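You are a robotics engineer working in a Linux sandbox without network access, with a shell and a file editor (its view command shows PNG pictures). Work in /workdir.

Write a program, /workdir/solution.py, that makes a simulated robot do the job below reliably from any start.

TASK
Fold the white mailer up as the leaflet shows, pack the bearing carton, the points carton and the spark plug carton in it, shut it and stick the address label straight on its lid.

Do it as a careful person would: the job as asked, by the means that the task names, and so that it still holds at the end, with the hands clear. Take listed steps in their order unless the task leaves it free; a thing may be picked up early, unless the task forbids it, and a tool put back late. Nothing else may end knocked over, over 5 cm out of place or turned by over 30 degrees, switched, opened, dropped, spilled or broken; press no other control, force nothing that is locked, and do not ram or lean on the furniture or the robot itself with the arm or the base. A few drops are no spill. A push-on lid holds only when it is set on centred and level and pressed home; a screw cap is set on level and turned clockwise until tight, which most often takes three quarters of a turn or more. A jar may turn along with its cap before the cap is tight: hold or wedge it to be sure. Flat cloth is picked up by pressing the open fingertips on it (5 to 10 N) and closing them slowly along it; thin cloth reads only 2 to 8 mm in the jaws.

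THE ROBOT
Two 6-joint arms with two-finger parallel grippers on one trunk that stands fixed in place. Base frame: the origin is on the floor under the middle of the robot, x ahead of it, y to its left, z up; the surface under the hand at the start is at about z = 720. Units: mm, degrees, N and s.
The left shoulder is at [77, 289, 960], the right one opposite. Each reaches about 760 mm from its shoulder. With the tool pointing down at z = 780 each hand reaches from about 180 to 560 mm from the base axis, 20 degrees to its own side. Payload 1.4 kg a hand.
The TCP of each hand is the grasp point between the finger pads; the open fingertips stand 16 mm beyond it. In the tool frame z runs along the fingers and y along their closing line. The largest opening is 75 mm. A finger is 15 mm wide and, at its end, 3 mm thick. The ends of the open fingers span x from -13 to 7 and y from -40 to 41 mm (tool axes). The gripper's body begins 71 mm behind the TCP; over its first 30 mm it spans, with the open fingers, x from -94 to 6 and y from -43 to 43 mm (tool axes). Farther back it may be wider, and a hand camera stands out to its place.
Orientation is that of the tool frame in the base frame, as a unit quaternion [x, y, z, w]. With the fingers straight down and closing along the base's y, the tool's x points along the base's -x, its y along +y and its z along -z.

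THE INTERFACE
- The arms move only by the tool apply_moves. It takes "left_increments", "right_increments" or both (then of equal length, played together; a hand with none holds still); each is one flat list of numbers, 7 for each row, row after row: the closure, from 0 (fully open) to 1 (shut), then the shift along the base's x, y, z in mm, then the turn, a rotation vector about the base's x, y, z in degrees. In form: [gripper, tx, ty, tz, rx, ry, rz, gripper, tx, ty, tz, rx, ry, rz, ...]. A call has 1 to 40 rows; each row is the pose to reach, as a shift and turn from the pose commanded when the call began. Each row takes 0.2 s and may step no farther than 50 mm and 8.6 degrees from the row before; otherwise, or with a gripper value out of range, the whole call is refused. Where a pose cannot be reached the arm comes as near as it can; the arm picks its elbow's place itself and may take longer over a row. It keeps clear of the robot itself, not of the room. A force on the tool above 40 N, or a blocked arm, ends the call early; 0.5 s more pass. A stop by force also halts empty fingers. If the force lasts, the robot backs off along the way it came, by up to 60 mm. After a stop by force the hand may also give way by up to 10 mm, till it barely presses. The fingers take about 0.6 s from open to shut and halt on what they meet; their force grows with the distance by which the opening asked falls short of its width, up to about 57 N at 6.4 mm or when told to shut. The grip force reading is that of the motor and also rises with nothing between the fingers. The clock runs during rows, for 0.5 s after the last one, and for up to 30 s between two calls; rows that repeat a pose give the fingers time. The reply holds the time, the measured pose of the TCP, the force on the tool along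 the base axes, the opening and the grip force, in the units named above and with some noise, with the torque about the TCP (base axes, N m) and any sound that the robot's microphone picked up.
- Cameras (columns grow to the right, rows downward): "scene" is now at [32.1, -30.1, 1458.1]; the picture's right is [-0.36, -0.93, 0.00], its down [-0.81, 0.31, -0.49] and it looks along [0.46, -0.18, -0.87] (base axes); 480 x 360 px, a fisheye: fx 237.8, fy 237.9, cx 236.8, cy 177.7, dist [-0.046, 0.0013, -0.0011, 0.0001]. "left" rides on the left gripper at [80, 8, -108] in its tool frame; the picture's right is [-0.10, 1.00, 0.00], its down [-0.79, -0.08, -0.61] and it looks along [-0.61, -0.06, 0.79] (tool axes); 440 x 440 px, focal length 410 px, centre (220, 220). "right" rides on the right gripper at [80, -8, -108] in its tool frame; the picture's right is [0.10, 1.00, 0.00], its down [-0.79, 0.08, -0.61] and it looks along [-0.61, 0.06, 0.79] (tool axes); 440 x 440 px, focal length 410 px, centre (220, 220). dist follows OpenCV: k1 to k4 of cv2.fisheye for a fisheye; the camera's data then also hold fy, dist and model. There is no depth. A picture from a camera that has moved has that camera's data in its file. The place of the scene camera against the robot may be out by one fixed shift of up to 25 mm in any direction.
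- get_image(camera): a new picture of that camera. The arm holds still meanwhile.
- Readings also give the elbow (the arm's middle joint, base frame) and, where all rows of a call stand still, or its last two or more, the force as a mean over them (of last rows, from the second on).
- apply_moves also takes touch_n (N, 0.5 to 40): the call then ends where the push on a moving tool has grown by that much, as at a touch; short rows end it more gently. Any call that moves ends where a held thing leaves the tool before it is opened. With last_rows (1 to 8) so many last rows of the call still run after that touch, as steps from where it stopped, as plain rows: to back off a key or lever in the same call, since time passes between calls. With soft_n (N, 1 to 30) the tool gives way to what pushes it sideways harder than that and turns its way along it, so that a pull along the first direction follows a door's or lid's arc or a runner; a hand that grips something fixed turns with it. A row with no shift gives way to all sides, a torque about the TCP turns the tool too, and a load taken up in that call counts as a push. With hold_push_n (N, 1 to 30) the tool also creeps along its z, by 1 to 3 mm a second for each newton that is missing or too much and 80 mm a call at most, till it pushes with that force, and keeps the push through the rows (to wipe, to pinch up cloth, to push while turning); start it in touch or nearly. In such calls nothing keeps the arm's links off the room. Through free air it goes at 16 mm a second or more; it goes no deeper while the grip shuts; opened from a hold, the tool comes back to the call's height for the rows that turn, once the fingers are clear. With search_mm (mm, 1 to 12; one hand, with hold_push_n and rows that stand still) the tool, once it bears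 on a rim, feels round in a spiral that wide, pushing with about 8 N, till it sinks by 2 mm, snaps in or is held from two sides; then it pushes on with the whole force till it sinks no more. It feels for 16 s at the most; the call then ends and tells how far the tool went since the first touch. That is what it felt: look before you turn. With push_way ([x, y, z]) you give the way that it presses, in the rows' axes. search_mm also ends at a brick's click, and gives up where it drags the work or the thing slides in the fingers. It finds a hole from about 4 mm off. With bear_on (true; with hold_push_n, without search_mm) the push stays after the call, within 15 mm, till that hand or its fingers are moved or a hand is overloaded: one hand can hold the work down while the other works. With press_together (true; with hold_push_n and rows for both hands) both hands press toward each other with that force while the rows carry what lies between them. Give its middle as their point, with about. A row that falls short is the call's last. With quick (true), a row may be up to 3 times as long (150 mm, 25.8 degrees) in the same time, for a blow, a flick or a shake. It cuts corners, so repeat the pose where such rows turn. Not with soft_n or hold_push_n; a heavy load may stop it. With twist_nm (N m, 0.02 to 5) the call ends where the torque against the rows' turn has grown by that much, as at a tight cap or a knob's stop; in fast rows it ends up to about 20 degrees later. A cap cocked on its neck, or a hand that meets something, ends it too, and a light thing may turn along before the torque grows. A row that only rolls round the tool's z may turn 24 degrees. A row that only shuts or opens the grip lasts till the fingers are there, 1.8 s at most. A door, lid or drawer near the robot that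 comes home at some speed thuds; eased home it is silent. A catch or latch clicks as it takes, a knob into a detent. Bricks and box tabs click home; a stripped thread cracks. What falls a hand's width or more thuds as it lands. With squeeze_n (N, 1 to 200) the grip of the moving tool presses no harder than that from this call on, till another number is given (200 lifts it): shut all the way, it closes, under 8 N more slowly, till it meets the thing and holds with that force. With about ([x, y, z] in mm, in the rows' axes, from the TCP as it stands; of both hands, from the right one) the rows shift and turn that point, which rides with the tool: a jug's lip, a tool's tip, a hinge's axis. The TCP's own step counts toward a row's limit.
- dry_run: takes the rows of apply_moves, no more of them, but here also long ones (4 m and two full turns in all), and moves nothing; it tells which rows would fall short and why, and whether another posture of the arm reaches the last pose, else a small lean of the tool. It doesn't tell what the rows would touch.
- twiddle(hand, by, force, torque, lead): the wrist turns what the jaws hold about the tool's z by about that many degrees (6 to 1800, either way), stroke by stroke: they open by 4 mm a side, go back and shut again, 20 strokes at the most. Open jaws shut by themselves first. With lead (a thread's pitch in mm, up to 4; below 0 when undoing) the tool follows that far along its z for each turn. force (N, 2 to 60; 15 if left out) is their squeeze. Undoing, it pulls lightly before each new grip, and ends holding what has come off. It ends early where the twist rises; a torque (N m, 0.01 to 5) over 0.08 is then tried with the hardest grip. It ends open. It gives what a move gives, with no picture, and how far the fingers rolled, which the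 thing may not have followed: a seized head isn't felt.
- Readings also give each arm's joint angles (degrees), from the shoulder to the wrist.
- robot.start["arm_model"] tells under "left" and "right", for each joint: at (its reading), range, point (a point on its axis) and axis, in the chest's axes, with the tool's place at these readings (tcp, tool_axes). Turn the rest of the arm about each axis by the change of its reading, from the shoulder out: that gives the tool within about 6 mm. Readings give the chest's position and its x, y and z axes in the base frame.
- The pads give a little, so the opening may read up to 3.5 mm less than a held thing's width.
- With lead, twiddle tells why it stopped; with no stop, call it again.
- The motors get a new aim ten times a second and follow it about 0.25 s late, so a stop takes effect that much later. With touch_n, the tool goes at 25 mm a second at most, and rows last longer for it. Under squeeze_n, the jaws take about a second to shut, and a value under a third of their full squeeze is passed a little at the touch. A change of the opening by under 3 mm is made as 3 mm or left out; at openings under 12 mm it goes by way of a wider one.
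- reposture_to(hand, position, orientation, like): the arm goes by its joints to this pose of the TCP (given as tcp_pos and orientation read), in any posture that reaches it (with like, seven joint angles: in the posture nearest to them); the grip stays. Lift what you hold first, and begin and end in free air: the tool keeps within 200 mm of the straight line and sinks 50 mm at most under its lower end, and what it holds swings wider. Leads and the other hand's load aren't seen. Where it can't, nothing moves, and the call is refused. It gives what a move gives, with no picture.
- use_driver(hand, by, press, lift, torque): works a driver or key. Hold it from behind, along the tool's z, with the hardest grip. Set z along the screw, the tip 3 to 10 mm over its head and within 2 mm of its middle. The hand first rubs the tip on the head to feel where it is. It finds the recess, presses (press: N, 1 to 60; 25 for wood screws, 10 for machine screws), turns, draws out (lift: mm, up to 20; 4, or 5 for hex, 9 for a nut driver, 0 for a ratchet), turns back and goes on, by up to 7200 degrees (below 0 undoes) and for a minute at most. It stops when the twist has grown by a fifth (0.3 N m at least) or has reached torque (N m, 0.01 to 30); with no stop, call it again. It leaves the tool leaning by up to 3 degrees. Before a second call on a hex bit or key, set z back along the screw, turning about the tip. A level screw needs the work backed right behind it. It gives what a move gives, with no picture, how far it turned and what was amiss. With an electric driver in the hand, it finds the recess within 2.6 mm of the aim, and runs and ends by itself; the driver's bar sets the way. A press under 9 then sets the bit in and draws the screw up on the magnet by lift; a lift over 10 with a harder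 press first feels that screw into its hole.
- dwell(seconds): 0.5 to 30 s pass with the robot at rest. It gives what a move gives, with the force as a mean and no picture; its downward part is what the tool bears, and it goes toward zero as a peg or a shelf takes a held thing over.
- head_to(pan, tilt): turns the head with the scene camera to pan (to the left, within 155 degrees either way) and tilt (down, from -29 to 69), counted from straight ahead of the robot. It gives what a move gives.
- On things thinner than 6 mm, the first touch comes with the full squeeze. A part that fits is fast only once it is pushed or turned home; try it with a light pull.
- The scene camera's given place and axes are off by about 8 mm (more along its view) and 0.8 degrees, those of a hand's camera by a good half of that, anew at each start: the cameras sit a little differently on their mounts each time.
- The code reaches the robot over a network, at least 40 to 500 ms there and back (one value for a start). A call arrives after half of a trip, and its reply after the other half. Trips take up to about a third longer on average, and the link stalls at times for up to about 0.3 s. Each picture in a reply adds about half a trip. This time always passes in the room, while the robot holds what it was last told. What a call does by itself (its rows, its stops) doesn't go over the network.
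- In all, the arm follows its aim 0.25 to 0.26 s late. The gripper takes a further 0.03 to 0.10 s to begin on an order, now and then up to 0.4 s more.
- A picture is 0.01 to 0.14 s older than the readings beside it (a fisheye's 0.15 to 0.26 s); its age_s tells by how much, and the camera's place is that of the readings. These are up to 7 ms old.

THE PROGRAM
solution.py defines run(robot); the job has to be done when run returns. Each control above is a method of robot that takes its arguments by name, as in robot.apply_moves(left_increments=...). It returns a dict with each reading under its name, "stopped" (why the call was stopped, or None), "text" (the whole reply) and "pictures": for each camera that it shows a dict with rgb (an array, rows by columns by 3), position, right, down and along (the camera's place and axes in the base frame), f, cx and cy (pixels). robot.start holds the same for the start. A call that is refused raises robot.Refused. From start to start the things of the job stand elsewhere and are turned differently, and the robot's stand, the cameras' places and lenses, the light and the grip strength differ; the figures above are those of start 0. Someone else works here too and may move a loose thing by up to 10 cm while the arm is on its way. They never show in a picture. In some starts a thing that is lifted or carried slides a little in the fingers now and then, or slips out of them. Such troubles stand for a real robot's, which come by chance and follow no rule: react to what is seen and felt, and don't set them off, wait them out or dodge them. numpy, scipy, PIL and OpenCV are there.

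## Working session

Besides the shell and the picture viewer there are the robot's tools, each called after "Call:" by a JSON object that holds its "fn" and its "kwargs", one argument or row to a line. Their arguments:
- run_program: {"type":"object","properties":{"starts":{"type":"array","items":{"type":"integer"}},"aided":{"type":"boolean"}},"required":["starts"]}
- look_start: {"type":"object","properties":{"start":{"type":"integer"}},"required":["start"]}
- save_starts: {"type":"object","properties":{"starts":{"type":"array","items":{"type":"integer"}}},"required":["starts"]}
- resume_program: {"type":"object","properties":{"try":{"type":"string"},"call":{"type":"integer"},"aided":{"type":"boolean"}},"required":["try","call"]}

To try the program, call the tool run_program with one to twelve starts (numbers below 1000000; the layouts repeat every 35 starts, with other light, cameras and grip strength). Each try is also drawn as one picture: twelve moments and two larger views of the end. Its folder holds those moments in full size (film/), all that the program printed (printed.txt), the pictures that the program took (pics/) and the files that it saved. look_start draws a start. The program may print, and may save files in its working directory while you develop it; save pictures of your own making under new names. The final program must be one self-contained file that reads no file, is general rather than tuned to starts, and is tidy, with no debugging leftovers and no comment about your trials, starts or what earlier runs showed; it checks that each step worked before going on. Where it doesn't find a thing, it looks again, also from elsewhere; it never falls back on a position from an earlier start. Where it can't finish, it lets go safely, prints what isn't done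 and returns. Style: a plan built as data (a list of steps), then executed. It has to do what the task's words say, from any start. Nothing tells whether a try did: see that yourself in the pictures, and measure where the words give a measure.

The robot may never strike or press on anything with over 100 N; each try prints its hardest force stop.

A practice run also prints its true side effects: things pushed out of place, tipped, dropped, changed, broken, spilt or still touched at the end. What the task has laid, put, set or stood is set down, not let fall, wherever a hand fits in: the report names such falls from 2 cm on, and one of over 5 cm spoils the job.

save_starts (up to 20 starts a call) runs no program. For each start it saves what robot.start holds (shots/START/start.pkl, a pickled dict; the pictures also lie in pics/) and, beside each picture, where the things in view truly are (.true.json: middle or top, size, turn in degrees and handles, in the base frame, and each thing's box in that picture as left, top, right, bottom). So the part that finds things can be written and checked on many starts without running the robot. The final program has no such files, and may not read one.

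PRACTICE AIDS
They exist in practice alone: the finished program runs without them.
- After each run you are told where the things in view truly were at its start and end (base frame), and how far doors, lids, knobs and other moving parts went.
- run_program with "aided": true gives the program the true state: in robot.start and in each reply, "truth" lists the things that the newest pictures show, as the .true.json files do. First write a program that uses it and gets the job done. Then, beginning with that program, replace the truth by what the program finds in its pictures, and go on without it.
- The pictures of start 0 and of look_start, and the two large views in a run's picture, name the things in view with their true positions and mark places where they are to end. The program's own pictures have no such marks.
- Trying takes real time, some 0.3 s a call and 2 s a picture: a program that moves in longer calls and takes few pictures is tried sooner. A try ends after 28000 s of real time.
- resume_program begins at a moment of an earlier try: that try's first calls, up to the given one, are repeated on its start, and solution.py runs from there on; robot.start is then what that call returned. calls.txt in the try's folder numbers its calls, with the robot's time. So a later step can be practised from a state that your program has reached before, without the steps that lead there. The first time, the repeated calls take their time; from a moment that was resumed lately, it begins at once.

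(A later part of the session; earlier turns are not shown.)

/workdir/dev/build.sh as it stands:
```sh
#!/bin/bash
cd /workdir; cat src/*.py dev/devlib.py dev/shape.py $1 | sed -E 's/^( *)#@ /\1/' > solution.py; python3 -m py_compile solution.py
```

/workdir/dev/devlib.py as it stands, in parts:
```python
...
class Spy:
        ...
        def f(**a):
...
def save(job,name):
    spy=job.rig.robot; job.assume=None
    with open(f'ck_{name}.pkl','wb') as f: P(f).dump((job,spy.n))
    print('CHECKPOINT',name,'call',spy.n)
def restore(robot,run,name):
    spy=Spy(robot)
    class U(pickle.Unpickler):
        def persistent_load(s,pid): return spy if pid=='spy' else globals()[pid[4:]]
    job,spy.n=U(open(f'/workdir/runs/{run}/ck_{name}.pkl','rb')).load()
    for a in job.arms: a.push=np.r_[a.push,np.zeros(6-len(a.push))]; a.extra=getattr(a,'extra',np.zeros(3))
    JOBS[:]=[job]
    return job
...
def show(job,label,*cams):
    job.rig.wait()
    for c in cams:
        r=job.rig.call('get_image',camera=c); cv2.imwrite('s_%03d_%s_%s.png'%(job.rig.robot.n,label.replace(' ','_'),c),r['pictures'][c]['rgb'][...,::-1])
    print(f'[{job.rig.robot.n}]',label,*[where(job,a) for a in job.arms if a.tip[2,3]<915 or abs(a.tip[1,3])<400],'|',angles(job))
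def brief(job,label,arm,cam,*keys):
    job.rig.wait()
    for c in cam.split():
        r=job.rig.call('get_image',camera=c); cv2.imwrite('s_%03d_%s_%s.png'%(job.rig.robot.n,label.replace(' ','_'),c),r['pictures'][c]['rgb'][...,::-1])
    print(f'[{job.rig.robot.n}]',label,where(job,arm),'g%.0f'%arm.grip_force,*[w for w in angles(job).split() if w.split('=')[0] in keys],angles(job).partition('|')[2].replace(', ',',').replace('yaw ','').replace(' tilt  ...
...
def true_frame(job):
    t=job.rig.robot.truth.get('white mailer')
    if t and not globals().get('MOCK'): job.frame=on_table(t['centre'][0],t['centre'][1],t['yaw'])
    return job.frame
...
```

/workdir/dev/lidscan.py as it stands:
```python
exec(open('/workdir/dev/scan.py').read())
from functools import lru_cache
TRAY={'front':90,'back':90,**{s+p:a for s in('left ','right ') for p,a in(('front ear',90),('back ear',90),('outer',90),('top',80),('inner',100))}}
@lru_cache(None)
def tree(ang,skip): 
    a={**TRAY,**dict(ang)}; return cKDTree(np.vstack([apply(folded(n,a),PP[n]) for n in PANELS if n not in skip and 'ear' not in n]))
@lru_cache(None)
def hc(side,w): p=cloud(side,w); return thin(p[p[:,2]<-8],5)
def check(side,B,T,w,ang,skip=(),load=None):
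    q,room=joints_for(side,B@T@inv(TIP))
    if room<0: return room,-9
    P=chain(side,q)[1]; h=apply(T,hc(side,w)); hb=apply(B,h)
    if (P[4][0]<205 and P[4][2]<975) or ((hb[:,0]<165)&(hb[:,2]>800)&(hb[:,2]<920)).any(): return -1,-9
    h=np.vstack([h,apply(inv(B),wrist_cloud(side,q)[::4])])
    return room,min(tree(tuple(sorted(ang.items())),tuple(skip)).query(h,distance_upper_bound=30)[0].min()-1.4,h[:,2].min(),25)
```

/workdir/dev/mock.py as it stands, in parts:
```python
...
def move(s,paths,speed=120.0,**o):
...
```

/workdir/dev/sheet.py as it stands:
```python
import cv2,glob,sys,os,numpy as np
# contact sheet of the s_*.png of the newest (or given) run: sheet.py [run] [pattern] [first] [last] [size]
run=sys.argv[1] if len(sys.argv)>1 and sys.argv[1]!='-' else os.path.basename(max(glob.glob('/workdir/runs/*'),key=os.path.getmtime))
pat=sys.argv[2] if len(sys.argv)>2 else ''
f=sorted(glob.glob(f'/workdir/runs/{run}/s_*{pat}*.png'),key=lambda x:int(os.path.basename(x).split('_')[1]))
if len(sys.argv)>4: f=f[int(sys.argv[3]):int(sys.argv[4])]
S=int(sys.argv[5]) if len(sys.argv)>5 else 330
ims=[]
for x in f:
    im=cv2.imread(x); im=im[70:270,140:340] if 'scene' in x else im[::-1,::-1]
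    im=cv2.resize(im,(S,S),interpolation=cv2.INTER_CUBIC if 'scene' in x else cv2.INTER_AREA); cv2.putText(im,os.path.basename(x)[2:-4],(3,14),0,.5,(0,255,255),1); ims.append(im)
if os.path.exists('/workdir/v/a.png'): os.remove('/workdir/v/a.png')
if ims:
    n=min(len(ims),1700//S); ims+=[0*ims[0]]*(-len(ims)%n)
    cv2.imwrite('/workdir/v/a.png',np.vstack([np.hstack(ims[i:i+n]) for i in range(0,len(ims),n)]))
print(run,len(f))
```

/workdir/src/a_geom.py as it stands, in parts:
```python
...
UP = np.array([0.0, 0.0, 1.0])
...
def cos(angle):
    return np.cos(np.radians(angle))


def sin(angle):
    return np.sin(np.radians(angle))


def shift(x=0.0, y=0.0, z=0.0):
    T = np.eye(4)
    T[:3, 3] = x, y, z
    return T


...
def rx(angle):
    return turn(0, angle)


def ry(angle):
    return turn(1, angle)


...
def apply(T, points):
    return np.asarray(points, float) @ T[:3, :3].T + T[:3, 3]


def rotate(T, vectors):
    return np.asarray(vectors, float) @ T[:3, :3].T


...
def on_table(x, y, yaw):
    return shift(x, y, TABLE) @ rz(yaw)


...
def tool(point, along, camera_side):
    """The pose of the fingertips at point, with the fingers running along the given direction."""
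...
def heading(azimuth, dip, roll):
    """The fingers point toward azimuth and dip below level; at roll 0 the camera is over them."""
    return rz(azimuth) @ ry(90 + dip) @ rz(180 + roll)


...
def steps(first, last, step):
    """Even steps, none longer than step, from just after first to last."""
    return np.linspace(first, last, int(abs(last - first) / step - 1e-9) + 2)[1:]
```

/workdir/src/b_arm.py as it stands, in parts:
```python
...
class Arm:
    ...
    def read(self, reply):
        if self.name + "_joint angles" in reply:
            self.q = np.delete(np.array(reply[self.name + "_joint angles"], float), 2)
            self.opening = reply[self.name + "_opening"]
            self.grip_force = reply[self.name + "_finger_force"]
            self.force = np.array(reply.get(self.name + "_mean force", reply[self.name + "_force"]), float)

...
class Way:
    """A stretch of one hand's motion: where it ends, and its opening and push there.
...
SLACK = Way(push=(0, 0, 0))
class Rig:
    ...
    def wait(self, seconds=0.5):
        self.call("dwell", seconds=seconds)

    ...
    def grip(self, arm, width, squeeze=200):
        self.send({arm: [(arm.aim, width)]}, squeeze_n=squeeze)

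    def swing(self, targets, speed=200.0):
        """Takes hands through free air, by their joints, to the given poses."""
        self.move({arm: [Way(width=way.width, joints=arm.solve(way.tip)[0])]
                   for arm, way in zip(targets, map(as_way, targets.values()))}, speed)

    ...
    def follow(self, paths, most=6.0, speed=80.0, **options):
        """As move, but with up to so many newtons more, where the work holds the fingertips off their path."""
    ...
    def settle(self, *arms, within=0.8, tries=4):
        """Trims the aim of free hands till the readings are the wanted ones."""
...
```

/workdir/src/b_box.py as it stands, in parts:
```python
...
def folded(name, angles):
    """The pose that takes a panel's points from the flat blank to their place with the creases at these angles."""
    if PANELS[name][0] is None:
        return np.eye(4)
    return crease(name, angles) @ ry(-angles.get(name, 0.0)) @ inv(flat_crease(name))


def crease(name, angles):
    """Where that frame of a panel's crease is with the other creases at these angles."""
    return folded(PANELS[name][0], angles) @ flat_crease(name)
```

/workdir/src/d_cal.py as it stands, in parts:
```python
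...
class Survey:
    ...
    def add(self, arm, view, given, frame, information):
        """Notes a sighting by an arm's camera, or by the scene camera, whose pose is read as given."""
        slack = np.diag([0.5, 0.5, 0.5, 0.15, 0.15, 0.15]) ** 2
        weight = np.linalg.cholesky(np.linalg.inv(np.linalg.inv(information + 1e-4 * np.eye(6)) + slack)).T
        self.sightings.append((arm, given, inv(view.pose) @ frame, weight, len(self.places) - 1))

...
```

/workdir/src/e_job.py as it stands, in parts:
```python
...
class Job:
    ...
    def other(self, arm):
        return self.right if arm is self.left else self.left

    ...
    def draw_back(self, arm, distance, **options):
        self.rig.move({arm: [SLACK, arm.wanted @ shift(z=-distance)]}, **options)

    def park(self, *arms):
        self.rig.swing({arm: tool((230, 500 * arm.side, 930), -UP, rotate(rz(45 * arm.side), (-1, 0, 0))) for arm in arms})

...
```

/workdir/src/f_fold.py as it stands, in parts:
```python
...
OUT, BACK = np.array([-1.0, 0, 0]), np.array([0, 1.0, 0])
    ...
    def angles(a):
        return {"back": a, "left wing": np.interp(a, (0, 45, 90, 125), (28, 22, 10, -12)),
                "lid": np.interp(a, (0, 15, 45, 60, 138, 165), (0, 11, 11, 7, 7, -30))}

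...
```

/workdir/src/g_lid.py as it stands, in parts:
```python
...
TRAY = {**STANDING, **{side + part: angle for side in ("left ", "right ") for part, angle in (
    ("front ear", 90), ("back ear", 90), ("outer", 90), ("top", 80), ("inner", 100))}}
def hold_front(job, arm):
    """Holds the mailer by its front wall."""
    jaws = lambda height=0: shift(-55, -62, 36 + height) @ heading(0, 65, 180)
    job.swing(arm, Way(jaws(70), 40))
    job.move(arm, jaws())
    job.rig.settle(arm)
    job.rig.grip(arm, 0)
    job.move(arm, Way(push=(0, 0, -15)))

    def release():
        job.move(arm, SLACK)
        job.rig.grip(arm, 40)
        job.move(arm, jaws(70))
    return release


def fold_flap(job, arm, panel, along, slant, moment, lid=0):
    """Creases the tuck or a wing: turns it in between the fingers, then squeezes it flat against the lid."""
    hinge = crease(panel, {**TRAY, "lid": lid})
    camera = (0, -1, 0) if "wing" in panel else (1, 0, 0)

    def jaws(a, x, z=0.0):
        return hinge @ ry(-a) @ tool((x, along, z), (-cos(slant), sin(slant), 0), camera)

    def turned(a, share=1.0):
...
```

```bash
cd /workdir; python3 - <<'E'
p='src/g_lid.py'; s=open(p).read()
a=s.index("def fold_flap")
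s=s[:a]+'''def at_flap(panel, lid, angle, point, slant, camera):
    """Jaws either side of a flap's plane, at a point of its crease's frame; they point at the crease, but for slant."""
    return crease(panel, {**TRAY, "lid": lid}) @ ry(-angle) @ tool(
        point, (-cos(slant), sin(slant), 0), (camera * sin(slant), camera * cos(slant), 0))


def turn_flap(job, arm, panel, along, slant, moment, lids):
    """Turns the tuck or a wing in between the fingers, while the lid goes through the given angles."""
    def turned(a, share):
        lid = np.interp(a, (0, 110), lids)
        tip, hinge = at_flap(panel, lid, a, (26, along, 0), slant, 1), crease(panel, {**TRAY, "lid": lid})
        force = 0 * UP if "wing" in panel else rotate(rx(lid), BACK) * (moment + 4 * (lids[0] - lid)) / 120
        torque = -hinge[:3, 1] * moment - np.cross(tip[:3, 3] - apply(hinge, (0, along, 0)), force)
        return Way(tip, 0, share * np.r_[force, torque])

    #@ nm=panel.replace('left',arm.name); K=('lid','tuck','Llidwing','Rlidwing','fW','bW'); base={**job.assume}; job.assume=base; TOUCH.add(nm)
    start = at_flap(panel, 0, lids[0], (26, along, 0), slant, 1)
    job.swing(arm, Way(start @ shift(z=-80), 50))
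    job.move(arm, start)
    job.rig.settle(arm)
    job.move(arm, Way(turned(0, 0).tip, 20), speed=60)
    job.rig.grip(arm, 0)
    #@ brief(job,'pinched',arm,arm.name,*K); job.assume=lambda s:{**base,nm:110*s,'lid':np.interp(s,(0,1),lids)}
    job.follow(arm, *[turned(a, min(1, a / 30)) for a in steps(0, 110, 10)], most=3)
    job.rig.wait(8)
    #@ brief(job,'turned',arm,'scene',*K); job.assume=lambda s:{**base,nm:110-45*s,'lid':np.interp(110-45*s,(0,110),lids)}
    job.move(arm, *[turned(a, (a - 65) / 45) for a in steps(110, 65, 10)])
    #@ job.assume=job.assume(1)
    job.rig.grip(arm, 24)
    job.draw_back(arm, 70)
    #@ brief(job,'let go',arm,'',*K)


def flatten_flap(job, arm, panel, along, slant, camera, force, lids):
    """Squeezes a flap that has been turned in flat against the lid, so that it keeps more than a right angle."""
    def astride(x, width=44):
        lid = np.interp(x, (0, 50), lids[::-1])
        inward = -crease(panel, {**TRAY, "lid": lid})[:3, 0]
        return Way(at_flap(panel, lid, 0, (x, along, width / 2 - 5), slant, camera), width,
                   inward * force * np.interp(x, (-25, 0, 25, 35), (0.7, 1, 0.3, 0)))

    #@ nm=panel.replace('left',arm.name); K=('lid','tuck','Llidwing','Rlidwing','fW','bW'); base={**job.assume}; job.assume=base; TOUCH.add(nm)
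    job.swing(arm, astride(85))
    job.move(arm, astride(50))
    job.rig.settle(arm)
    #@ brief(job,'before',arm,arm.name,*K); job.assume=lambda s:{**base,nm:65+60*s*s,'lid':np.interp(s,(0,.67),lids)}
    job.follow(arm, *map(astride, steps(50, -25, 7)), most=6)
    #@ brief(job,'astride',arm,arm.name,*K); job.assume=None
    job.move(arm, astride(-25, 14), speed=30)
    job.rig.grip(arm, 0)
    job.move(arm, SLACK)
    job.rig.wait(10)
    #@ brief(job,'flat',arm,arm.name,*K)
    job.move(arm, Way(astride(-20, 56).tip, 56), at_flap(panel, lids[1], 0, (50, along, 23), slant, camera), speed=50)
    #@ job.assume={**base,nm:103,'lid':lids[1]/2}; brief(job,'flap done',arm,'scene',*K)


'''
open(p,'w').write(s)
E
cat > dev/x.py <<'E'
def keep(job,name): A=job.assume; save(job,name); job.assume=A
def run(robot):
    job=restore(robot,'058_start18','sides')
    rig,L,R=job.rig,job.left,job.right; true_frame(job)
    job.assume=dict(TRAY); TOUCH.add('front')
    release=hold_front(job,R)
    turn_flap(job,L,'left wing',-205,33,160,(0,0)); job.swing(L,shift(-200,-40,170)@heading(20,60,160)); release(); job.swing(R,shift(-200,-40,170)@heading(20,60,160))
    release=hold_front(job,L)
    turn_flap(job,R,'left wing',-205,33,160,(0,0)); keep(job,'wings')
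    turn_flap(job,R,'tuck',60,-15,280,(20,-40)); keep(job,'tuck')
    flatten_flap(job,R,'tuck',40,-35,1,8,(-10,15)); keep(job,'tuckflat')
    flatten_flap(job,R,'left wing',-190,35,-1,4.5,(5,5)); keep(job,'wingflat')
E
dev/build.sh dev/x.py && python3 dev/mock.py 45 | grep -v '^[0-9]'
```

```text
-- pinched
  m7 line 1153: cmd 45 cam/plate true 9 cam/plate [l left wing:f2@23 -1]
-- turned
  m8 line 1156: true 19 cam/plate
-- let go
  m16 line 1121: [l front:f1@31 -1]
  m17 line 1147: [l front:f1@31 -1]
  m18 line 1148: [l front:f1@31 -1]
  m19 line 1150: [l front:f1@31 -1]
-- pinched
  m20 line 1153: cmd 32 plate/cam true 18 plate/cam [l front:f1@31 -1]
-- turned
  m21 line 1156: [l front:f1@31 -1]
  m22 line 1159: [l front:f1@31 -1]
-- let go
  m23 line 1147: [l front:f1@31 -1]
  m24 line 1148: [l front:f1@31 -1] [r tuck:f2@23 5]
  m25 line 1150: cmd 43 link/plate [l front:f1@31 -1] [r tuck:f2@26 4]
-- pinched
  m26 line 1153: cmd 43 link/plate true 1 plate/plate [l front:f1@31 -1] [l tuck:wrist@159 -1] [r tuck:f1@24 -1] [r tuck:f2@21 -1]
-- turned
  m27 line 1156: cmd 39 link/plate true 1 plate/plate [l front:f1@31 -1]
  m28 line 1159: cmd 39 link/plate [l front:f1@31 -1]
-- let go
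  m29 line 1172: [l front:f1@31 -1] [r ROOM -11] [r AIMROOM@[ 25.  62.  12.  97.  55. -56.] -9]
  m30 line 1173: [l front:f1@31 -1] [r AIMROOM@[ 25.  63.  12.  94.  56. -56.] -6] [r ROOM -9] UNREACHABLE {'right': (-24, [25.0, 64.0, 13.0, 93.0, 56.0, -57.0])}
-- before
  m31 line 1176: [l front:f1@31 -1] [l tuck:wrist@161 0] [r AIMROOM@[ 26.  62.  15.  90.  57. -56.] -2] [r ROOM -6] [l tuck:plate@101 -1] [r lid:f2@1 4] UNREACHABLE {'right': (-4, [26.0, 62.0, 15.0, 89.0, 57.0, -56.0])}
-- astride
-- flat
-- flap done
  m35 line 1172: [l front:f1@31 -1] [l tuck:plate@99 5]
  m36 line 1173: [l front:f1@31 -1] [l tuck:plate@99 5]
-- before
  m37 line 1176: [l front:f1@31 -1] [r lid:f1@-0 4] [r AIMROOM@[ 13.  40. 105.  11.  38. 112.] 6]
-- astride
-- flat
-- flap done
```

```bash
cd /workdir; cat > /tmp/s3.py <<'E'
exec(open('/workdir/dev/lidscan.py').read())
import itertools
for B in (on_table(425,0,-90),on_table(460,0,-90)):
  panel='tuck'
  for l1 in (-30,-20,-10):
    out=[]
    for along,slant,cam in itertools.product((60,),range(-80,81,10),(1,-1)):
        res=(99,99); l0=20
        for a in (105,0,55,85,25):
            ang={'left wing':63,'right wing':63,'lid':round(l0+(l1-l0)*a/105),panel:a}
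            T=crease(panel,{**TRAY,**ang})@ry(-a)@tool((26,along,0),(-cos(slant),sin(slant),0),(cam*sin(slant),cam*cos(slant),0))
            res=np.minimum(res,check(1,B,T,3,ang,(panel,)))
            if min(res)<2: break
        out.append((round(min(res[0]/2,res[1])),slant,cam,res.round().tolist()))
    out.sort(reverse=True); print(B[:2,3],l1,out[:4])
E
python3 /tmp/s3.py
```

```text
[425.   0.] -30 [(17, -10, 1, [34.0, 25.0]), (16, 0, 1, [33.0, 25.0]), (14, -20, 1, [28.0, 25.0]), (12, -30, 1, [23.0, 25.0])]
[425.   0.] -20 [(11, 10, 1, [21.0, 25.0]), (9, 0, 1, [17.0, 25.0]), (6, -10, 1, [11.0, 25.0]), (4, 20, 1, [7.0, 25.0])]
[425.   0.] -10 [(0, -70, -1, [5.0, -0.0]), (-1, -80, -1, [12.0, -1.0]), (-9, 30, 1, [-12.0, -9.0]), (-9, 20, 1, [-4.0, -9.0])]
[460.   0.] -30 [(19, -10, 1, [37.0, 25.0]), (16, -20, 1, [31.0, 25.0]), (15, 0, 1, [30.0, 25.0]), (14, -30, 1, [27.0, 25.0])]
[460.   0.] -20 [(10, 0, 1, [21.0, 25.0]), (9, 10, 1, [17.0, 25.0]), (8, -10, 1, [15.0, 25.0]), (5, -20, 1, [11.0, 25.0])]
[460.   0.] -10 [(0, 30, 1, [1.0, 25.0]), (0, 10, 1, [0.0, 25.0]), (0, -70, -1, [11.0, -0.0]), (0, -80, 1, [2.0, -0.0])]
```

```bash
cd /workdir; python3 - <<'E'
p='src/g_lid.py'; s=open(p).read()
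s=s.replace("shift(-55, -62, 36 + height) @ heading(0, 65, 180)","shift(-52, -62, 40 + height) @ heading(0, 50, 180)")
s=s.replace("110","105").replace("(a - 65) / 45","(a - 65) / 40").replace("45*s","40*s")
s=s.replace('''def at_flap(panel, lid, angle, point, slant, camera):''','''def at_flap(panel, lid, angle, point, slant, camera, tilt=0):''')
s=s.replace('''@ ry(-angle) @ tool(
        point, (-cos''','''@ ry(-angle) @ shift(*point) @ ry(-tilt) @ tool(
        (0, 0, 0), (-cos''')
s=s.replace("slant, camera, force, lids):","slant, camera, force, lids, tilt):")
s=s.replace("(x, along, width / 2 - 5), slant, camera), width,","(x, along, width / 2 - 5), slant, camera, tilt * (width - 14) / 30), width,")
s=s.replace("job.swing(arm, astride(85))","job.swing(arm, Way(astride(50).tip @ shift(z=-35), 44))")
s=s.replace("job.move(arm, Way(astride(-20, 56).tip, 56), at_flap(panel, lids[1], 0, (50, along, 23), slant, camera), speed=50)","job.move(arm, Way(astride(-20, 50).tip, 50), at_flap(panel, lids[1], 0, (50, along, 20), slant, camera, tilt), speed=50)")
open(p,'w').write(s)
E
sed -i "s/60,-15,280,(20,-40)/60,-8,280,(20,-28)/; s/(-10,15))/(-3,15),20)/; s/(5,5))/(5,5),0)/" dev/x.py
dev/build.sh dev/x.py && python3 dev/mock.py 45 | grep -v '^[0-9]' | sed 's/\[l front:f1@[0-9]* -1\]//; s/\[r front:f2@[0-9]* -1\]//' | grep -v ': *$'
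```

```text
-- pinched
  m7 line 1153: [l left wing:f1@23 -1]
-- turned
  m8 line 1156: [l left wing:f2@23 -1] [l left wing:f1@23 -1]
-- let go
-- pinched
-- turned
-- let go
  m24 line 1148: [r tuck:f2@23 5]
  m25 line 1150: [r tuck:f2@26 4]
-- pinched
  m26 line 1153: true 1 plate/plate [l tuck:wrist@142 -1] [l left wing:plate@101 3] [r tuck:f1@24 -1] [r tuck:f2@27 -1]
-- turned
  m27 line 1156: true 2 plate/plate
-- let go
-- before
  m31 line 1176: [l tuck:wrist@142 5] [l tuck:plate@101 -1] [r lid:f2@11 -1]
-- astride
-- flat
-- flap done
  m35 line 1172: [l tuck:plate@84 5]
  m36 line 1173: [l tuck:plate@84 5]
-- before
  m37 line 1176: [r lid:f1@-0 4] [r AIMROOM@[ 13.  40. 105.  11.  38. 112.] 6]
-- astride
-- flat
-- flap done
```

```bash
cd /workdir; python3 - <<'E'
p='src/g_lid.py'; s=open(p).read()
s=s.replace("shift(-52, -62, 40 + height) @ heading(0, 50, 180)","shift(-99.5, -26, 44 + height) @ heading(90, 45, 180)")
s=s.replace('hold_front','hold_side').replace("by its front wall","by its side wall")
open(p,'w').write(s)
E
sed -i "s/hold_front/hold_side/g; s/(20,-28)/(15,-28)/; s/TOUCH.add('front')/TOUCH.update([a+b for a in ('left ','right ') for b in ('outer','inner','top','front ear')])/" dev/x.py
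dev/build.sh dev/x.py && python3 dev/mock.py 45 | grep -v '^[0-9]' | sed -E 's/\[[lr] (left|right) (outer|inner|top|front ear):f[12]@[0-9]* -?[0-9]\]//g' | grep -v ': *$'
```

```text
  m2 line 1118: [r front:f1@37 6]
  m3 line 1121: [r front:f1@37 6] [r LOAD@114mm -12]
  m4 line 1147: [r LOAD@114mm -12] [r front:f1@37 6]
  m5 line 1148: [r LOAD@114mm -12] [r front:f1@37 6]
  m6 line 1150: [r LOAD@114mm -12] [r front:f1@37 6]
-- pinched
  m7 line 1153: [r LOAD@114mm -12] [r front:f1@37 6] [l left wing:f1@23 -1]
-- turned
  m8 line 1156: [r LOAD@114mm -12] [r front:f1@37 6] [l left wing:f2@23 -1] [l left wing:f1@23 -1]
  m9 line 1159: [r LOAD@114mm -12] [r front:f1@37 6]
-- let go
  m10 line 1341: [r LOAD@114mm -12] [r front:f1@37 6]
  m11 line 1124: [r front:f1@37 6]
  m15 line 1118: [l front:f2@37 6]
  m16 line 1121: [l front:f2@37 6]
  m17 line 1147: [l front:f2@37 6]
  m18 line 1148: [l front:f2@37 6]
  m19 line 1150: [l front:f2@37 6]
-- pinched
  m20 line 1153: [l front:f2@37 6]
-- turned
  m21 line 1156: [l front:f2@37 6]
  m22 line 1159: [l front:f2@37 6]
-- let go
  m23 line 1147: [l front:f2@37 6] [r ROOM 8]
  m24 line 1148: [l front:f2@37 6]
  m25 line 1150: [l front:f2@37 6] [r tuck:f2@21 -1]
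-- pinched
  m26 line 1153: true 16 plate/plate [l front:f2@37 6] [l left wing:f1@63 6] [r tuck:f1@23 -1] [r tuck:f2@27 -1]
-- turned
  m27 line 1156: true 16 plate/plate [l front:f2@37 6]
  m28 line 1159: [l front:f2@37 6]
-- let go
  m29 line 1172: [l front:f2@37 6]
  m30 line 1173: [l front:f2@37 6]
-- before
  m31 line 1176: [l front:f2@37 6] [l tuck:plate@73 -1] [l left wing:f1@61 5] [l tuck:f2@68 -1] [r lid:f2@11 -1]
-- astride
-- flat
-- flap done
  m35 line 1172: [l front:f2@37 6] [l tuck:plate@73 3]
  m36 line 1173: [l front:f2@37 6] [l tuck:plate@73 3]
-- before
  m37 line 1176: [l front:f2@37 6] [r lid:f1@-0 4] [r AIMROOM@[ 13.  40. 105.  11.  38. 112.] 6]
-- astride
-- flat
-- flap done
```

```bash
cd /workdir; sed -i "s/Way(push=(0, 0, -15))/Way(push=(0, 0, -12))/" src/g_lid.py; sed -i "s/40,-35,1,8,(-3,15),20)/45,-45,1,8,(-6,-3),20)/; s/(5,5),0)/(-3,-3),0)/; s/60,-8,280/65,-14,280/" dev/x.py
cat > dev/m.sh <<'E'
#!/bin/bash
cd /workdir; dev/build.sh ${1:-dev/x.py} && python3 dev/mock.py 45 | grep -v '^[0-9]' | sed -E 's/\[[lr] (left|right) (outer|inner|top|front ear):f[12]@[0-9]* -?[0-9]\]//g; s/\[[lr] front:f[12]@37 6\]//' | grep -v ': *$'
E
chmod +x dev/m.sh; dev/m.sh
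```

```text
-- pinched
  m7 line 1153:  [l left wing:f1@23 -1]
-- turned
  m8 line 1156:  [l left wing:f2@23 -1] [l left wing:f1@23 -1]
-- let go
-- pinched
-- turned
-- let go
  m25 line 1150:  [r tuck:f2@23 -1]
-- pinched
  m26 line 1153:  [l left wing:f1@63 6] [r tuck:f2@25 -1]
-- turned
  m27 line 1156:  [r tuck:f1@25 -1] [r tuck:f2@25 -1]
-- let go
-- before
  m31 line 1176:  [r lid:f2@16 -1]
-- astride
-- flat
-- flap done
-- before
  m37 line 1176:  [r lid:f1@-0 4]
-- astride
-- flat
-- flap done
```

Call:
{"fn": "resume_program", "kwargs": {
  "try": "058_start18",
  "call": 601,
  "aided": true
}}

```text
start 18: the program ran to its end; ended at 1416 s after 190 calls; force stops 0; side effects: pk mailer left side is still touched; pk mailer left inner is still touched; picture: runs/059_start18/film.png
truly, at the start (base frame, mm): white mailer middle [434.0, 31.0, 721.0], turned -88.0 degrees; bearing carton middle [612.0, 225.0, 729.0], turned 66.0 degrees; white mailer inside top [438.0, 31.0, 723.0], turned -88.0 degrees; points carton middle [446.0, -271.0, 730.0], turned -70.0 degrees; spark plug carton middle [565.0, 334.0, 732.0], turned -166.0 degrees; address label middle [598.0, -321.0, 795.0], turned -72.0 degrees; white mailer right front ear middle [347.0, -100.0, 721.0], turned to -0.0 degrees (shut 90.0, open 0.0); white mailer front wall middle [342.0, 28.0, 721.0], turned to 0.0 degrees (shut 90.0, open 0.0); white mailer right outer wall middle [438.0, -103.0, 721.0], turned to 0.0 degrees (shut 90.0, open 0.0); white mailer right wall top middle [439.0, -137.0, 721.0], turned to 0.0 degrees (shut 90.0, open 0.0); white mailer right inner wall middle [440.0, -171.0, 721.0], turned to 0.0 degrees (shut 90.0, open 0.0); white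 mailer left front ear middle [339.0, 155.0, 721.0], turned to -0.0 degrees (shut 90.0, open 0.0); white mailer right back ear middle [529.0, -94.0, 721.0], turned to 0.0 degrees (shut 90.0, open 0.0); white mailer left inner wall middle [428.0, 232.0, 721.0], turned to 0.0 degrees (shut 90.0, open 0.0); white mailer back wall middle [526.0, 33.0, 721.0], turned to -0.0 degrees (shut 90.0, open 0.0); white mailer left outer wall middle [430.0, 164.0, 721.0], turned to 0.0 degrees (shut 90.0, open 0.0)
truly, at the end (base frame, mm): white mailer middle [429.0, 21.0, 721.0], turned -87.0 degrees; white mailer inside top [433.0, 21.0, 723.0], turned -87.0 degrees; points carton middle [448.0, -269.0, 730.0], turned -75.0 degrees; spark plug carton middle [565.0, 334.0, 732.0], turned -166.0 degrees; address label middle [598.0, -321.0, 795.0], turned -72.0 degrees; white mailer right lid wing middle [476.0, -63.0, 845.0], turned to 103.5 degrees (shut 90.0, open 0.0); white mailer left lid wing middle [469.0, 126.0, 844.0], turned to 61.2 degrees (shut 90.0, open 0.0); white mailer front wall middle [368.0, 19.0, 752.0], turned to 90.3 degrees (shut 90.0, open 0.0); white mailer right wall top middle [433.0, -79.0, 783.0], turned to 79.6 degrees (shut 90.0, open 0.0); white mailer right outer wall middle [434.0, -82.0, 752.0], turned to 89.6 degrees (shut 90.0, open 0.0); white mailer right inner wall middle [433.0, -75.0, 754.0], turned to 99.6 degrees (shut 90.0, open 0.0); white mailer back wall middle [491.0, 24.0, 752.0], turned to 89.3 degrees (shut 90.0, open 0.0); white mailer right front ear middle [400.0, -80.0, 751.0], turned to 89.6 degrees (shut 90.0, open 0.0); white mailer lid middle [494.0, 24.0, 842.0], turned to -1.8 degrees (shut 90.0, open 0.0); white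 mailer tuck flap middle [470.0, 23.0, 896.0], turned to 104.3 degrees (shut 90.0, open 0.0); label feeder middle [635.0, -309.0, 757.0], turned -72.0 degrees
truly, parts that move: white mailer right front ear turns from 90 (shut) to 0 (open) degrees: -0 at the start, -41.4 to 160.6 on the way, 89.6 at the end; white mailer front wall turns from 90 (shut) to 0 (open) degrees: 0 at the start, 0 to 91.2 on the way, 90.3 at the end; white mailer right outer wall turns from 90 (shut) to 0 (open) degrees: 0 at the start, 0 to 90.8 on the way, 89.6 at the end; white mailer right wall top turns from 90 (shut) to 0 (open) degrees: 0 at the start, 0 to 79.7 on the way, 79.6 at the end; white mailer right inner wall turns from 90 (shut) to 0 (open) degrees: 0 at the start, 0 to 110.9 on the way, 99.6 at the end; white mailer left front ear turns from 90 (shut) to 0 (open) degrees: -0 at the start, -0 to 90 on the way, 89.6 at the end; white mailer right back ear turns from 90 (shut) to 0 (open) degrees: 0 at the start, -13.3 to 172 on the way, 89.6 at the end; white mailer left inner wall turns from 90 (shut) to 0 (open) degrees: 0 at the start, 0 to 101.1 on the way, 101 at the end
[627] pinched l [-118.8   59.1  143.3] F[-0.3  1.5  0.7] w2 g55 bW=89 fW=90 Llidwing=0 lid=-1 Rlidwing=-1  [427,18,721] -88
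[641] turned l [-82.1  36.2 143.4] F[-0.8 -3.5  1.8] w2 g55 bW=87 fW=90 Llidwing=105 lid=2 Rlidwing=-1 tuck=0  [428,18,721] -89
[645] let go l [-125.3  -15.1  185.9] F[1.  1.2 0.1] w24 g0 bW=89 fW=90 Llidwing=62 lid=0 Rlidwing=-1 tuck=0  [428,18,722] -89
[676] pinched r [119.   58.5 145.8] F[-0.  -1.5  2.1] w2 g55 bW=89 fW=90 Llidwing=61 lid=0 Rlidwing=0 tuck=0  [427,20,721] -88
[690] turned r [ 84.   37.1 145.3] F[ 1.9 -3.1  1.7] w2 g55 fW=90 Llidwing=61 lid=2 Rlidwing=106 tuck=0  [430,21,721] -87
[694] let go r [125.7 -13.4 187.7] F[-0.4  1.3 -0.5] w24 g0 bW=89 fW=90 Llidwing=61 lid=1 Rlidwing=62 tuck=0  [430,21,721] -87
CHECKPOINT wings call 694
[708] pinched r [ 67.8  27.1 202. ] F[-0.6  2.8  0.8] w2 g55 bW=91 fW=90 Llidwing=61 lid=10 Rlidwing=62 tuck=4  [428,20,722] -88
[722] turned r [ 63.5  94.1 180. ] F[ 1.3 -2.3  1.7] w2 g55 bW=84 fW=90 Llidwing=61 lid=-18 Rlidwing=62 tuck=100  [432,22,723] -86 tilt 1
[726] let go r [ 79.1   9.9 238.4] F[-1.   1.4  0.1] w24 g0 bW=89 fW=90 Llidwing=61 lid=-7 Rlidwing=62 tuck=59  [431,22,721] -87
CHECKPOINT tuck call 726
[738] before r [ 45.4  61.9 232.2] F[ 0.  -0.5 -1. ] w44 g0 bW=89 fW=90 Llidwing=61 lid=-7 Rlidwing=62 tuck=59  [430,22,721] -87
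[751] astride r [ 43.1  55.2 161.6] F[ 0.7 -0.9  4.1] w44 g1 bW=89 fW=90 Llidwing=61 lid=-4 Rlidwing=62 tuck=136  [430,22,721] -87
[757] flat r [ 44.1  56.4 149.3] F[-0.6 -3.4 -2. ] w7 g17 bW=90 fW=90 Llidwing=61 lid=0 Rlidwing=62 tuck=172  [429,21,722] -87
[760] flap done r [ 46.2  49.6 227.9] F[ 0.4 -1.7 -0.9] w50 g0 bW=90 fW=90 Llidwing=61 lid=-1 Rlidwing=62 tuck=104  [429,21,721] -87
CHECKPOINT tuckflat call 760
[769] before r [142.2  48.4 130.6] F[-0.5 -2.   0.7] w44 g0 bW=90 fW=90 Llidwing=61 lid=-1 Rlidwing=62 tuck=104  [429,21,721] -88
[782] astride r [ 68.6  47.8 128.7] F[ 2.1  1.4 -0.7] w44 g1 fW=90 Llidwing=61 lid=-3 Rlidwing=124 tuck=104  [429,21,722] -87
[788] flat r [ 68.8  62.7 132.1] F[ 0.8 -2.3  1. ] w5 g11 fW=90 Llidwing=61 lid=-3 Rlidwing=172 tuck=104  [429,21,722] -87
[791] flap done r [142.4  44.5 131.1] F[-0.6 -2.3  0.5] w50 g0 bW=89 fW=90 Llidwing=61 Rlidwing=104  [429,21,721] -87
CHECKPOINT wingflat call 791
```

```bash
cd /workdir; cat >> src/g_lid.py <<'E'
def shut_lid(job, arm):
    """One hand brings the lid down; the other holds the front wall and guides the tuck in behind it."""
    helper = job.other(arm)
    horn = lambda height=0, back=0: shift(-35, -53 - back, 62 + height) @ heading(65, 35, 90)

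    def stick(a, force=0.0, off=0.0):
        lid = folded("lid", {**TRAY, "lid": a})
        return Way(shift(*apply(lid, (-35, 225, -3 - off))) @ heading(10, np.interp(a, (0, 40), (50, 62)), 180), 0,
                   rotate(lid, force * UP))

    #@ K=('lid','tuck','Llidwing','Rlidwing','fW','bW'); base={**TRAY,'tuck':104,'left wing':104,'right wing':104}; job.assume={**base,'lid':0}; TOUCH.update(['lid','front','tuck'])
    job.swing(helper, Way(horn(50, 20), 0))
    job.move(helper, horn(10))
    job.rig.settle(helper)
    job.move(helper, horn(), Way(push=(0, 0, -8)), speed=30)
    #@ brief(job,'horn',helper,helper.name,*K)
    job.swing(arm, Way(shift(-70, 0, 40) @ stick(0, off=18).tip, 0))
    job.move(arm, stick(0, off=18))
    for a in steps(0, 76, 6):
        #@ job.assume={**base,'lid':a}
        job.follow(arm, stick(a, np.interp(a, (0, 40), (0.5, 3))), most=8)
        #@ brief(job,'lid%d'%a,arm,helper.name*int(a>40),*K)
    job.move(helper, SLACK, horn(3, 25), shift(x=-120) @ horn(30, 40))
    for a in steps(76, 92, 4):
        #@ job.assume={**base,'lid':min(a,90)}
        job.follow(arm, stick(a, 3), most=8)
        #@ brief(job,'lid%d'%a,arm,'',*K)
    job.move(arm, stick(90, 15))
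    job.rig.wait(10)
    #@ brief(job,'home',arm,'',*K)
    job.move(arm, stick(90), stick(90, off=60), speed=40)
    #@ brief(job,'shut',arm,'scene',*K)


E
cat > dev/x.py <<'E'
def keep(job,name): A=job.assume; save(job,name); job.assume=A
def run(robot):
    job=restore(robot,'059_start18','wingflat')
    rig,L,R=job.rig,job.left,job.right
    job.assume={**TRAY,'tuck':104,'left wing':61,'right wing':104}; TOUCH.update([a+b for a in ('left ','right ') for b in ('outer','inner','top','front ear')])
    job.swing(R,shift(-220,-40,170)@heading(20,60,180)); job.move(L,SLACK); rig.grip(L,40); job.move(L,shift(-99.5,-26,114)@heading(90,45,180)); job.swing(L,shift(-220,-40,170)@heading(20,60,180))
    show(job,'free','scene'); true_frame(job)
    release=hold_side(job,R)
    flatten_flap(job,L,'left wing',-190,35,-1,4.5,(-3,-3),0); job.swing(L,shift(-220,-40,170)@heading(20,60,180)); release(); job.swing(R,shift(-220,-40,170)@heading(20,60,180)); show(job,'flaps','scene'); true_frame(job); keep(job,'flaps')
    shut_lid(job,L); job.park(L,R); rig.wait(20); show(job,'end','scene'); keep(job,'shut')
E
dev/m.sh
```

```text
-- free
-- before
  m10 line 1176:  [l lid:f2@-0 4]
-- astride
-- flat
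-- flap done
-- flaps
-- horn
  m22 line 1204: [l lid:f2@32 4] [l tuck:f2@32 4]
  m23 line 1207: [l tuck:f2@26 -0] [l lid:f2@26 -0]
-- lid5
  m24 line 1207: [l tuck:f2@24 -1]
-- lid11
-- lid17
-- lid23
-- lid29
-- lid35
-- lid40
  m30 line 1207: [r tuck:f1@36 5]
-- lid46
  m31 line 1207: [r tuck:f1@27 0]
-- lid52
-- lid58
-- lid64
  m34 line 1207: [r lid:f1@46 4]
-- lid70
  m35 line 1207: [r lid:f1@34 0]
-- lid76
  m36 line 1209: cmd 21 plate/plate [r lid:f1@34 0] [r DECK 0] [r ROOM 2] [r AIMROOM@[ 20.  16. 175. -68.  86.  91.] -0] UNREACHABLE {'right': (0, [20.0, 17.0, 174.0, -69.0, 86.0, 91.0])}
  m37 line 1212: [r AIMROOM@[ 20.  16. 175. -68.  86.  91.] -0] [r ROOM 2]
-- lid80
  m38 line 1212: [r AIMROOM@[ 20.  16. 175. -68.  86.  91.] -0] [r ROOM 2]
-- lid84
  m39 line 1212: [r AIMROOM@[ 20.  16. 175. -68.  86.  91.] -0] [r ROOM 2]
-- lid88
  m40 line 1212: [r AIMROOM@[ 20.  16. 175. -68.  86.  91.] -0] [r ROOM 2]
-- lid92
  m41 line 1214: [r AIMROOM@[ 20.  16. 175. -68.  86.  91.] -0] [r ROOM 2]
-- home
  m42 line 1217: [r AIMROOM@[ 20.  16. 175. -68.  86.  91.] -0] [r ROOM 2]
-- shut
  m43 line 770: [r AIMROOM@[ 18.  15. 171. -64.  87.  88.] 4] [r ROOM 4]
-- end
```

```bash
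cd /workdir; python3 - <<'E'
p='src/g_lid.py'; s=open(p).read()
s=s.replace("steps(0, 76, 6)","steps(0, 72, 6)").replace("steps(76, 92, 4)","steps(72, 92, 4)")
s=s.replace("    job.move(helper, SLACK, horn(3, 25), shift(x=-120) @ horn(30, 40))\n","    job.move(helper, SLACK, horn(2, 16), shift(-200, -70, 110) @ heading(35, 50, 120))\n")
s=s.replace("Way(horn(50, 20), 0)","Way(horn(50, 5), 0)")
open(p,'w').write(s)
E
dev/m.sh | tail -22
```

```text
-- lid18
-- lid24
-- lid30
-- lid36
-- lid42
  m30 line 1207: [r tuck:f1@33 3]
-- lid48
  m31 line 1207: [r tuck:f1@23 -1]
-- lid54
-- lid60
-- lid66
  m34 line 1207: [r lid:f1@42 2]
-- lid72
  m35 line 1209: cmd 32 plate/plate [r lid:f1@42 2] [r DECK 0]
-- lid76
-- lid80
-- lid84
-- lid88
-- lid92
-- home
-- shut
-- end
```

Call:
{"fn": "resume_program", "kwargs": {
  "try": "059_start18",
  "call": 791,
  "aided": true
}}

```text
start 18: the program ran to its end; ended at 1639 s after 123 calls; force stops 0; side effects: none; picture: runs/060_start18/film.png
truly, at the start (base frame, mm): white mailer middle [434.0, 31.0, 721.0], turned -88.0 degrees; bearing carton middle [612.0, 225.0, 729.0], turned 66.0 degrees; white mailer inside top [438.0, 31.0, 723.0], turned -88.0 degrees; points carton middle [446.0, -271.0, 730.0], turned -70.0 degrees; spark plug carton middle [565.0, 334.0, 732.0], turned -166.0 degrees; address label middle [598.0, -321.0, 795.0], turned -72.0 degrees; white mailer right front ear middle [347.0, -100.0, 721.0], turned to -0.0 degrees (shut 90.0, open 0.0); white mailer front wall middle [342.0, 28.0, 721.0], turned to 0.0 degrees (shut 90.0, open 0.0); white mailer right outer wall middle [438.0, -103.0, 721.0], turned to 0.0 degrees (shut 90.0, open 0.0); white mailer right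 wall top middle [439.0, -137.0, 721.0], turned to 0.0 degrees (shut 90.0, open 0.0); white mailer right inner wall middle [440.0, -171.0, 721.0], turned to 0.0 degrees (shut 90.0, open 0.0); white mailer left front ear middle [339.0, 155.0, 721.0], turned to -0.0 degrees (shut 90.0, open 0.0); white mailer right back ear middle [529.0, -94.0, 721.0], turned to 0.0 degrees (shut 90.0, open 0.0); white mailer left inner wall middle [428.0, 232.0, 721.0], turned to 0.0 degrees (shut 90.0, open 0.0); white mailer back wall middle [526.0, 33.0, 721.0], turned to -0.0 degrees (shut 90.0, open 0.0); white mailer left outer wall middle [430.0, 164.0, 721.0], turned to 0.0 degrees (shut 90.0, open 0.0)
truly, at the end (base frame, mm): white mailer middle [302.0, 12.0, 721.0], turned -25.0 degrees; bearing carton middle [395.0, 443.0, 729.0], turned 40.0 degrees; points carton middle [448.0, -269.0, 730.0], turned -75.0 degrees; spark plug carton middle [565.0, 334.0, 732.0], turned -166.0 degrees; address label middle [598.0, -321.0, 795.0], turned -72.0 degrees
truly, parts that move: white mailer right front ear turns from 90 (shut) to 0 (open) degrees: -0 at the start, -0 to -0 on the way, -0 at the end; white mailer front wall turns from 90 (shut) to 0 (open) degrees: 0 at the start, 0 to 91.3 on the way, 89.3 at the end; white mailer right outer wall turns from 90 (shut) to 0 (open) degrees: 0 at the start, 0 to 89.6 on the way, 89.6 at the end; white mailer right wall top turns from 90 (shut) to 0 (open) degrees: 0 at the start, 0 to 79.7 on the way, 79.7 at the end; white mailer right inner wall turns from 90 (shut) to 0 (open) degrees: 0 at the start, 0 to 100.8 on the way, 99.5 at the end; white mailer left front ear turns from 90 (shut) to 0 (open) degrees: -0 at the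 start, -0 to -0 on the way, -0 at the end; white mailer right back ear turns from 90 (shut) to 0 (open) degrees: 0 at the start, 0 to 0 on the way, 0 at the end; white mailer left inner wall turns from 90 (shut) to 0 (open) degrees: 0 at the start, 0 to 101.1 on the way, 100.6 at the end
1.2 10.7] w0 g40 bW=89 fW=91 Llidwing=103 lid=-2 Rlidwing=103 tuck=104  [423,24,721] -86
[865] lid6 l [-36.4  56.5 163.3] F[0.5 3.7 0.6] w0 g42 bW=91 fW=91 Llidwing=103 lid=4 Rlidwing=103 tuck=104  [423,24,722] -86
[867] lid12 l [-37.9  44.7 161.7] F[-0.   2.9  0.1] w0 g42 bW=91 fW=91 Llidwing=103 lid=10 Rlidwing=103 tuck=104  [423,24,722] -86
[869] lid18 l [-38.2  35.2 160.7] F[-0.5  4.2  0.7] w0 g43 bW=91 fW=91 Llidwing=103 lid=13 Rlidwing=103 tuck=104  [423,24,723] -86 tilt 1
[871] lid24 l [-35.2  24.6 159. ] F[-0.   4.2  1. ] w0 g43 bW=91 fW=91 Llidwing=103 lid=18 Rlidwing=103 tuck=104  [423,24,724] -86 tilt 2
[873] lid30 l [-33.2  15.7 155.3] F[0.2 4.2 1.9] w0 g42 bW=91 fW=91 Llidwing=103 lid=24 Rlidwing=103 tuck=104  [423,24,724] -86 tilt 2
[875] lid36 l [-32.8  -0.3 145.5] F[0.1 3.3 1.1] w0 g42 bW=91 fW=91 Llidwing=103 lid=35 Rlidwing=103 tuck=104  [423,24,724] -86 tilt 3
[878] lid42 l [-32.7  -6.8 139.7] F[0.7 3.5 1.9] w0 g42 bW=91 fW=91 Llidwing=103 lid=40 tuck=104  [423,24,724] -86 tilt 3
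[881] lid48 l [-33.6 -14.  131.9] F[1.7 3.3 1.6] w0 g42 bW=91 fW=91 Llidwing=103 lid=46 tuck=104  [423,24,724] -86 tilt 3
[884] lid54 l [-34.1 -14.5 129.9] F[1.2 2.7 2.4] w0 g42 bW=91 fW=91 Llidwing=103 lid=48 tuck=103  [423,24,724] -86 tilt 2
[887] lid60 l [-34.  -12.5 128.2] F[0.1 3.1 3.7] w0 g42 bW=91 fW=90 Llidwing=103 lid=48 tuck=102  [423,25,723] -86 tilt 1
[890] lid66 l [-30.5  -6.1 123.9] F[-1.4  3.5  7. ] w0 g43 bW=91 fW=89 Llidwing=103 lid=49 tuck=100  [423,25,721] -86
[893] lid72 l [-27.2  -0.7 119.8] F[-2.9  4.6 12.1] w0 g42 bW=91 fW=89 Llidwing=103 lid=49 tuck=100  [423,25,721] -86
[896] lid76 l [-42.1 -57.   70. ] F[-0.1  0.  -0.3] w0 g42 bW=91 fW=89 Llidwing=103 lid=27 tuck=97  [302,12,721] -25
[898] lid80 l [-35.6 -44.5  72.2] F[-0.  -0.2 -0.6] w0 g42 bW=91 fW=89 Llidwing=103 lid=27 tuck=97  [302,12,721] -25
[900] lid84 l [-31.6 -36.5  74.1] F[ 0.3  0.5 -0.7] w0 g42 bW=91 fW=89 Llidwing=103 lid=27 tuck=97  [302,12,721] -25
[902] lid88 l [-31.4 -36.4  72.5] F[0.6 0.9 0.1] w0 g42 bW=91 fW=89 Llidwing=103 lid=27 tuck=97  [302,12,721] -25
[904] lid92 l [-33.3 -36.1  70.7] F[ 0.1 -0.4  0.8] w0 g42 bW=91 fW=89 Llidwing=103 lid=27 tuck=97  [302,12,721] -25
[907] home l [-65.3 -68.6  38.7] F[-0.5 -0.6  0.9] w0 g42 bW=91 fW=89 Llidwing=103 lid=27 tuck=97  [302,12,721] -25
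[910] shut l [-38.5 -39.3 122.8] F[ 0.1 -0.  -1.3] w0 g42 bW=91 fW=89 Llidwing=103 lid=27 tuck=97  [302,12,721] -25
[914] end |  | [302, 12, 721] yaw -25 tilt 0
CHECKPOINT shut call 914
```

```bash
cd /workdir; head -12 runs/060_start18/printed.txt; python3 dev/sheet.py 060_start18 '' 3 14 400; tail -22 runs/060_start18/moves.txt | head -14
```

```text
[798] free l [-220.5  -40.8  166.7] F[ 0.4  0.1 -1. ] w40 r [219.9 -41.  169.4] F[-0.   1.5  0.1] w50 | bW=89 fW=90 LinW=101 Llidwing=61 LWtop=79 lid=-2 RinW=100 RWtop=80 tuck=104 | [429, 21, 721] yaw -87 tilt 0
[819] before l [-141.1   48.1  130.4] F[-0.1 -0.2 -0.6] w43 g0 bW=89 fW=90 Llidwing=61 lid=-2 tuck=104  [424,25,722] -86
[832] astride l [-67.1  47.6 128.9] F[-2.1  1.2 -0.8] w43 g0 bW=89 fW=90 Llidwing=129 lid=-4 tuck=104  [424,25,723] -86 tilt 1
[838] flat l [-66.8  59.5 132.8] F[-0.6 -2.9  1.3] w5 g55 bW=89 fW=90 Llidwing=172 lid=-3 tuck=104  [424,24,722] -86 tilt 1
[841] flap done l [-142.2   46.4  131.9] F[ 0.8 -2.   0.6] w50 g0 bW=89 fW=90 Llidwing=103 lid=-2 tuck=104  [424,24,721] -86
[848] flaps l [-220.7  -39.3  169.1] F[-0.5  1.8 -0. ] w50 r [220.4 -38.4 169.5] F[-0.3  0.1 -1.1] w40 | bW=89 fW=90 LbE=90 LinW=101 Llidwing=103 LoutW=90 LWtop=79 lid=-2 RinW=100 RWtop=80 tuck=104 | [423, 24, 721] yaw -86 tilt 0
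CHECKPOINT flaps call 848
[861] horn r [ 29.7 -52.4  63.4] F[ 1.5 -1.2 10.7] w0 g40 bW=89 fW=91 Llidwing=103 lid=-2 Rlidwing=103 tuck=104  [423,24,721] -86
[865] lid6 l [-36.4  56.5 163.3] F[0.5 3.7 0.6] w0 g42 bW=91 fW=91 Llidwing=103 lid=4 Rlidwing=103 tuck=104  [423,24,722] -86
[867] lid12 l [-37.9  44.7 161.7] F[-0.   2.9  0.1] w0 g42 bW=91 fW=91 Llidwing=103 lid=10 Rlidwing=103 tuck=104  [423,24,722] -86
[869] lid18 l [-38.2  35.2 160.7] F[-0.5  4.2  0.7] w0 g43 bW=91 fW=91 Llidwing=103 lid=13 Rlidwing=103 tuck=104  [423,24,723] -86 tilt 1
[871] lid24 l [-35.2  24.6 159. ] F[-0.   4.2  1. ] w0 g43 bW=91 fW=91 Llidwing=103 lid=18 Rlidwing=103 tuck=104  [423,24,724] -86 tilt 2
060_start18 11
863 l want[-35.  84. 165.] miss[-1. -4. -6.] push[0. 0. 0.] w0 g42
864 l want[-35.  55. 165.] miss[-2.  2. -0.] push[-0.1 -0.7  0.6] w0 g43
866 l want[-35.  44. 163.] miss[-2.  1. -1.] push[ 0.  -1.2  0.6] w0 g42
868 l want[-35.  34. 161.] miss[-3.  2. -0.] push[ 0.3 -1.6  0.6] w0 g42
870 l want[-35.  24. 158.] miss[-1.  2.  2.] push[ 0.6 -2.   0.2] w0 g42
872 l want[-35.  14. 153.] miss[2. 2. 2.] push[ 0.7 -2.3 -0.4] w0 g42
874 l want[-35.   5. 148.] miss[ 2. -4. -2.] push[ 0.6 -2.5 -1. ] w0 g43
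876 l want[-35.  -4. 141.] miss[ 2. -3. -2.] push[ 0.2 -2.2 -1. ] w0 g42
879 l want[-35. -12. 134.] miss[ 2. -2. -2.] push[-0.2 -1.8 -0.9] w0 g42
882 l want[-35. -19. 126.] miss[1. 4. 4.] push[-0.5 -1.4 -0.6] w0 g42
885 l want[-35. -25. 117.] miss[ 1. 13. 11.] push[-0.4 -1.4 -1.3] w0 g43
888 l want[-35. -31. 108.] miss[ 4. 25. 16.] push[ 0.1 -1.8 -3.2] w0 g42
891 l want[-35. -35.  98.] miss[ 7. 34. 23.] push[ 0.5 -3.1 -5.4] w0 g42
894 r want[200. -70. 110.] miss[-0.  4.  1.] push[0. 0. 0.] w0 g40
```

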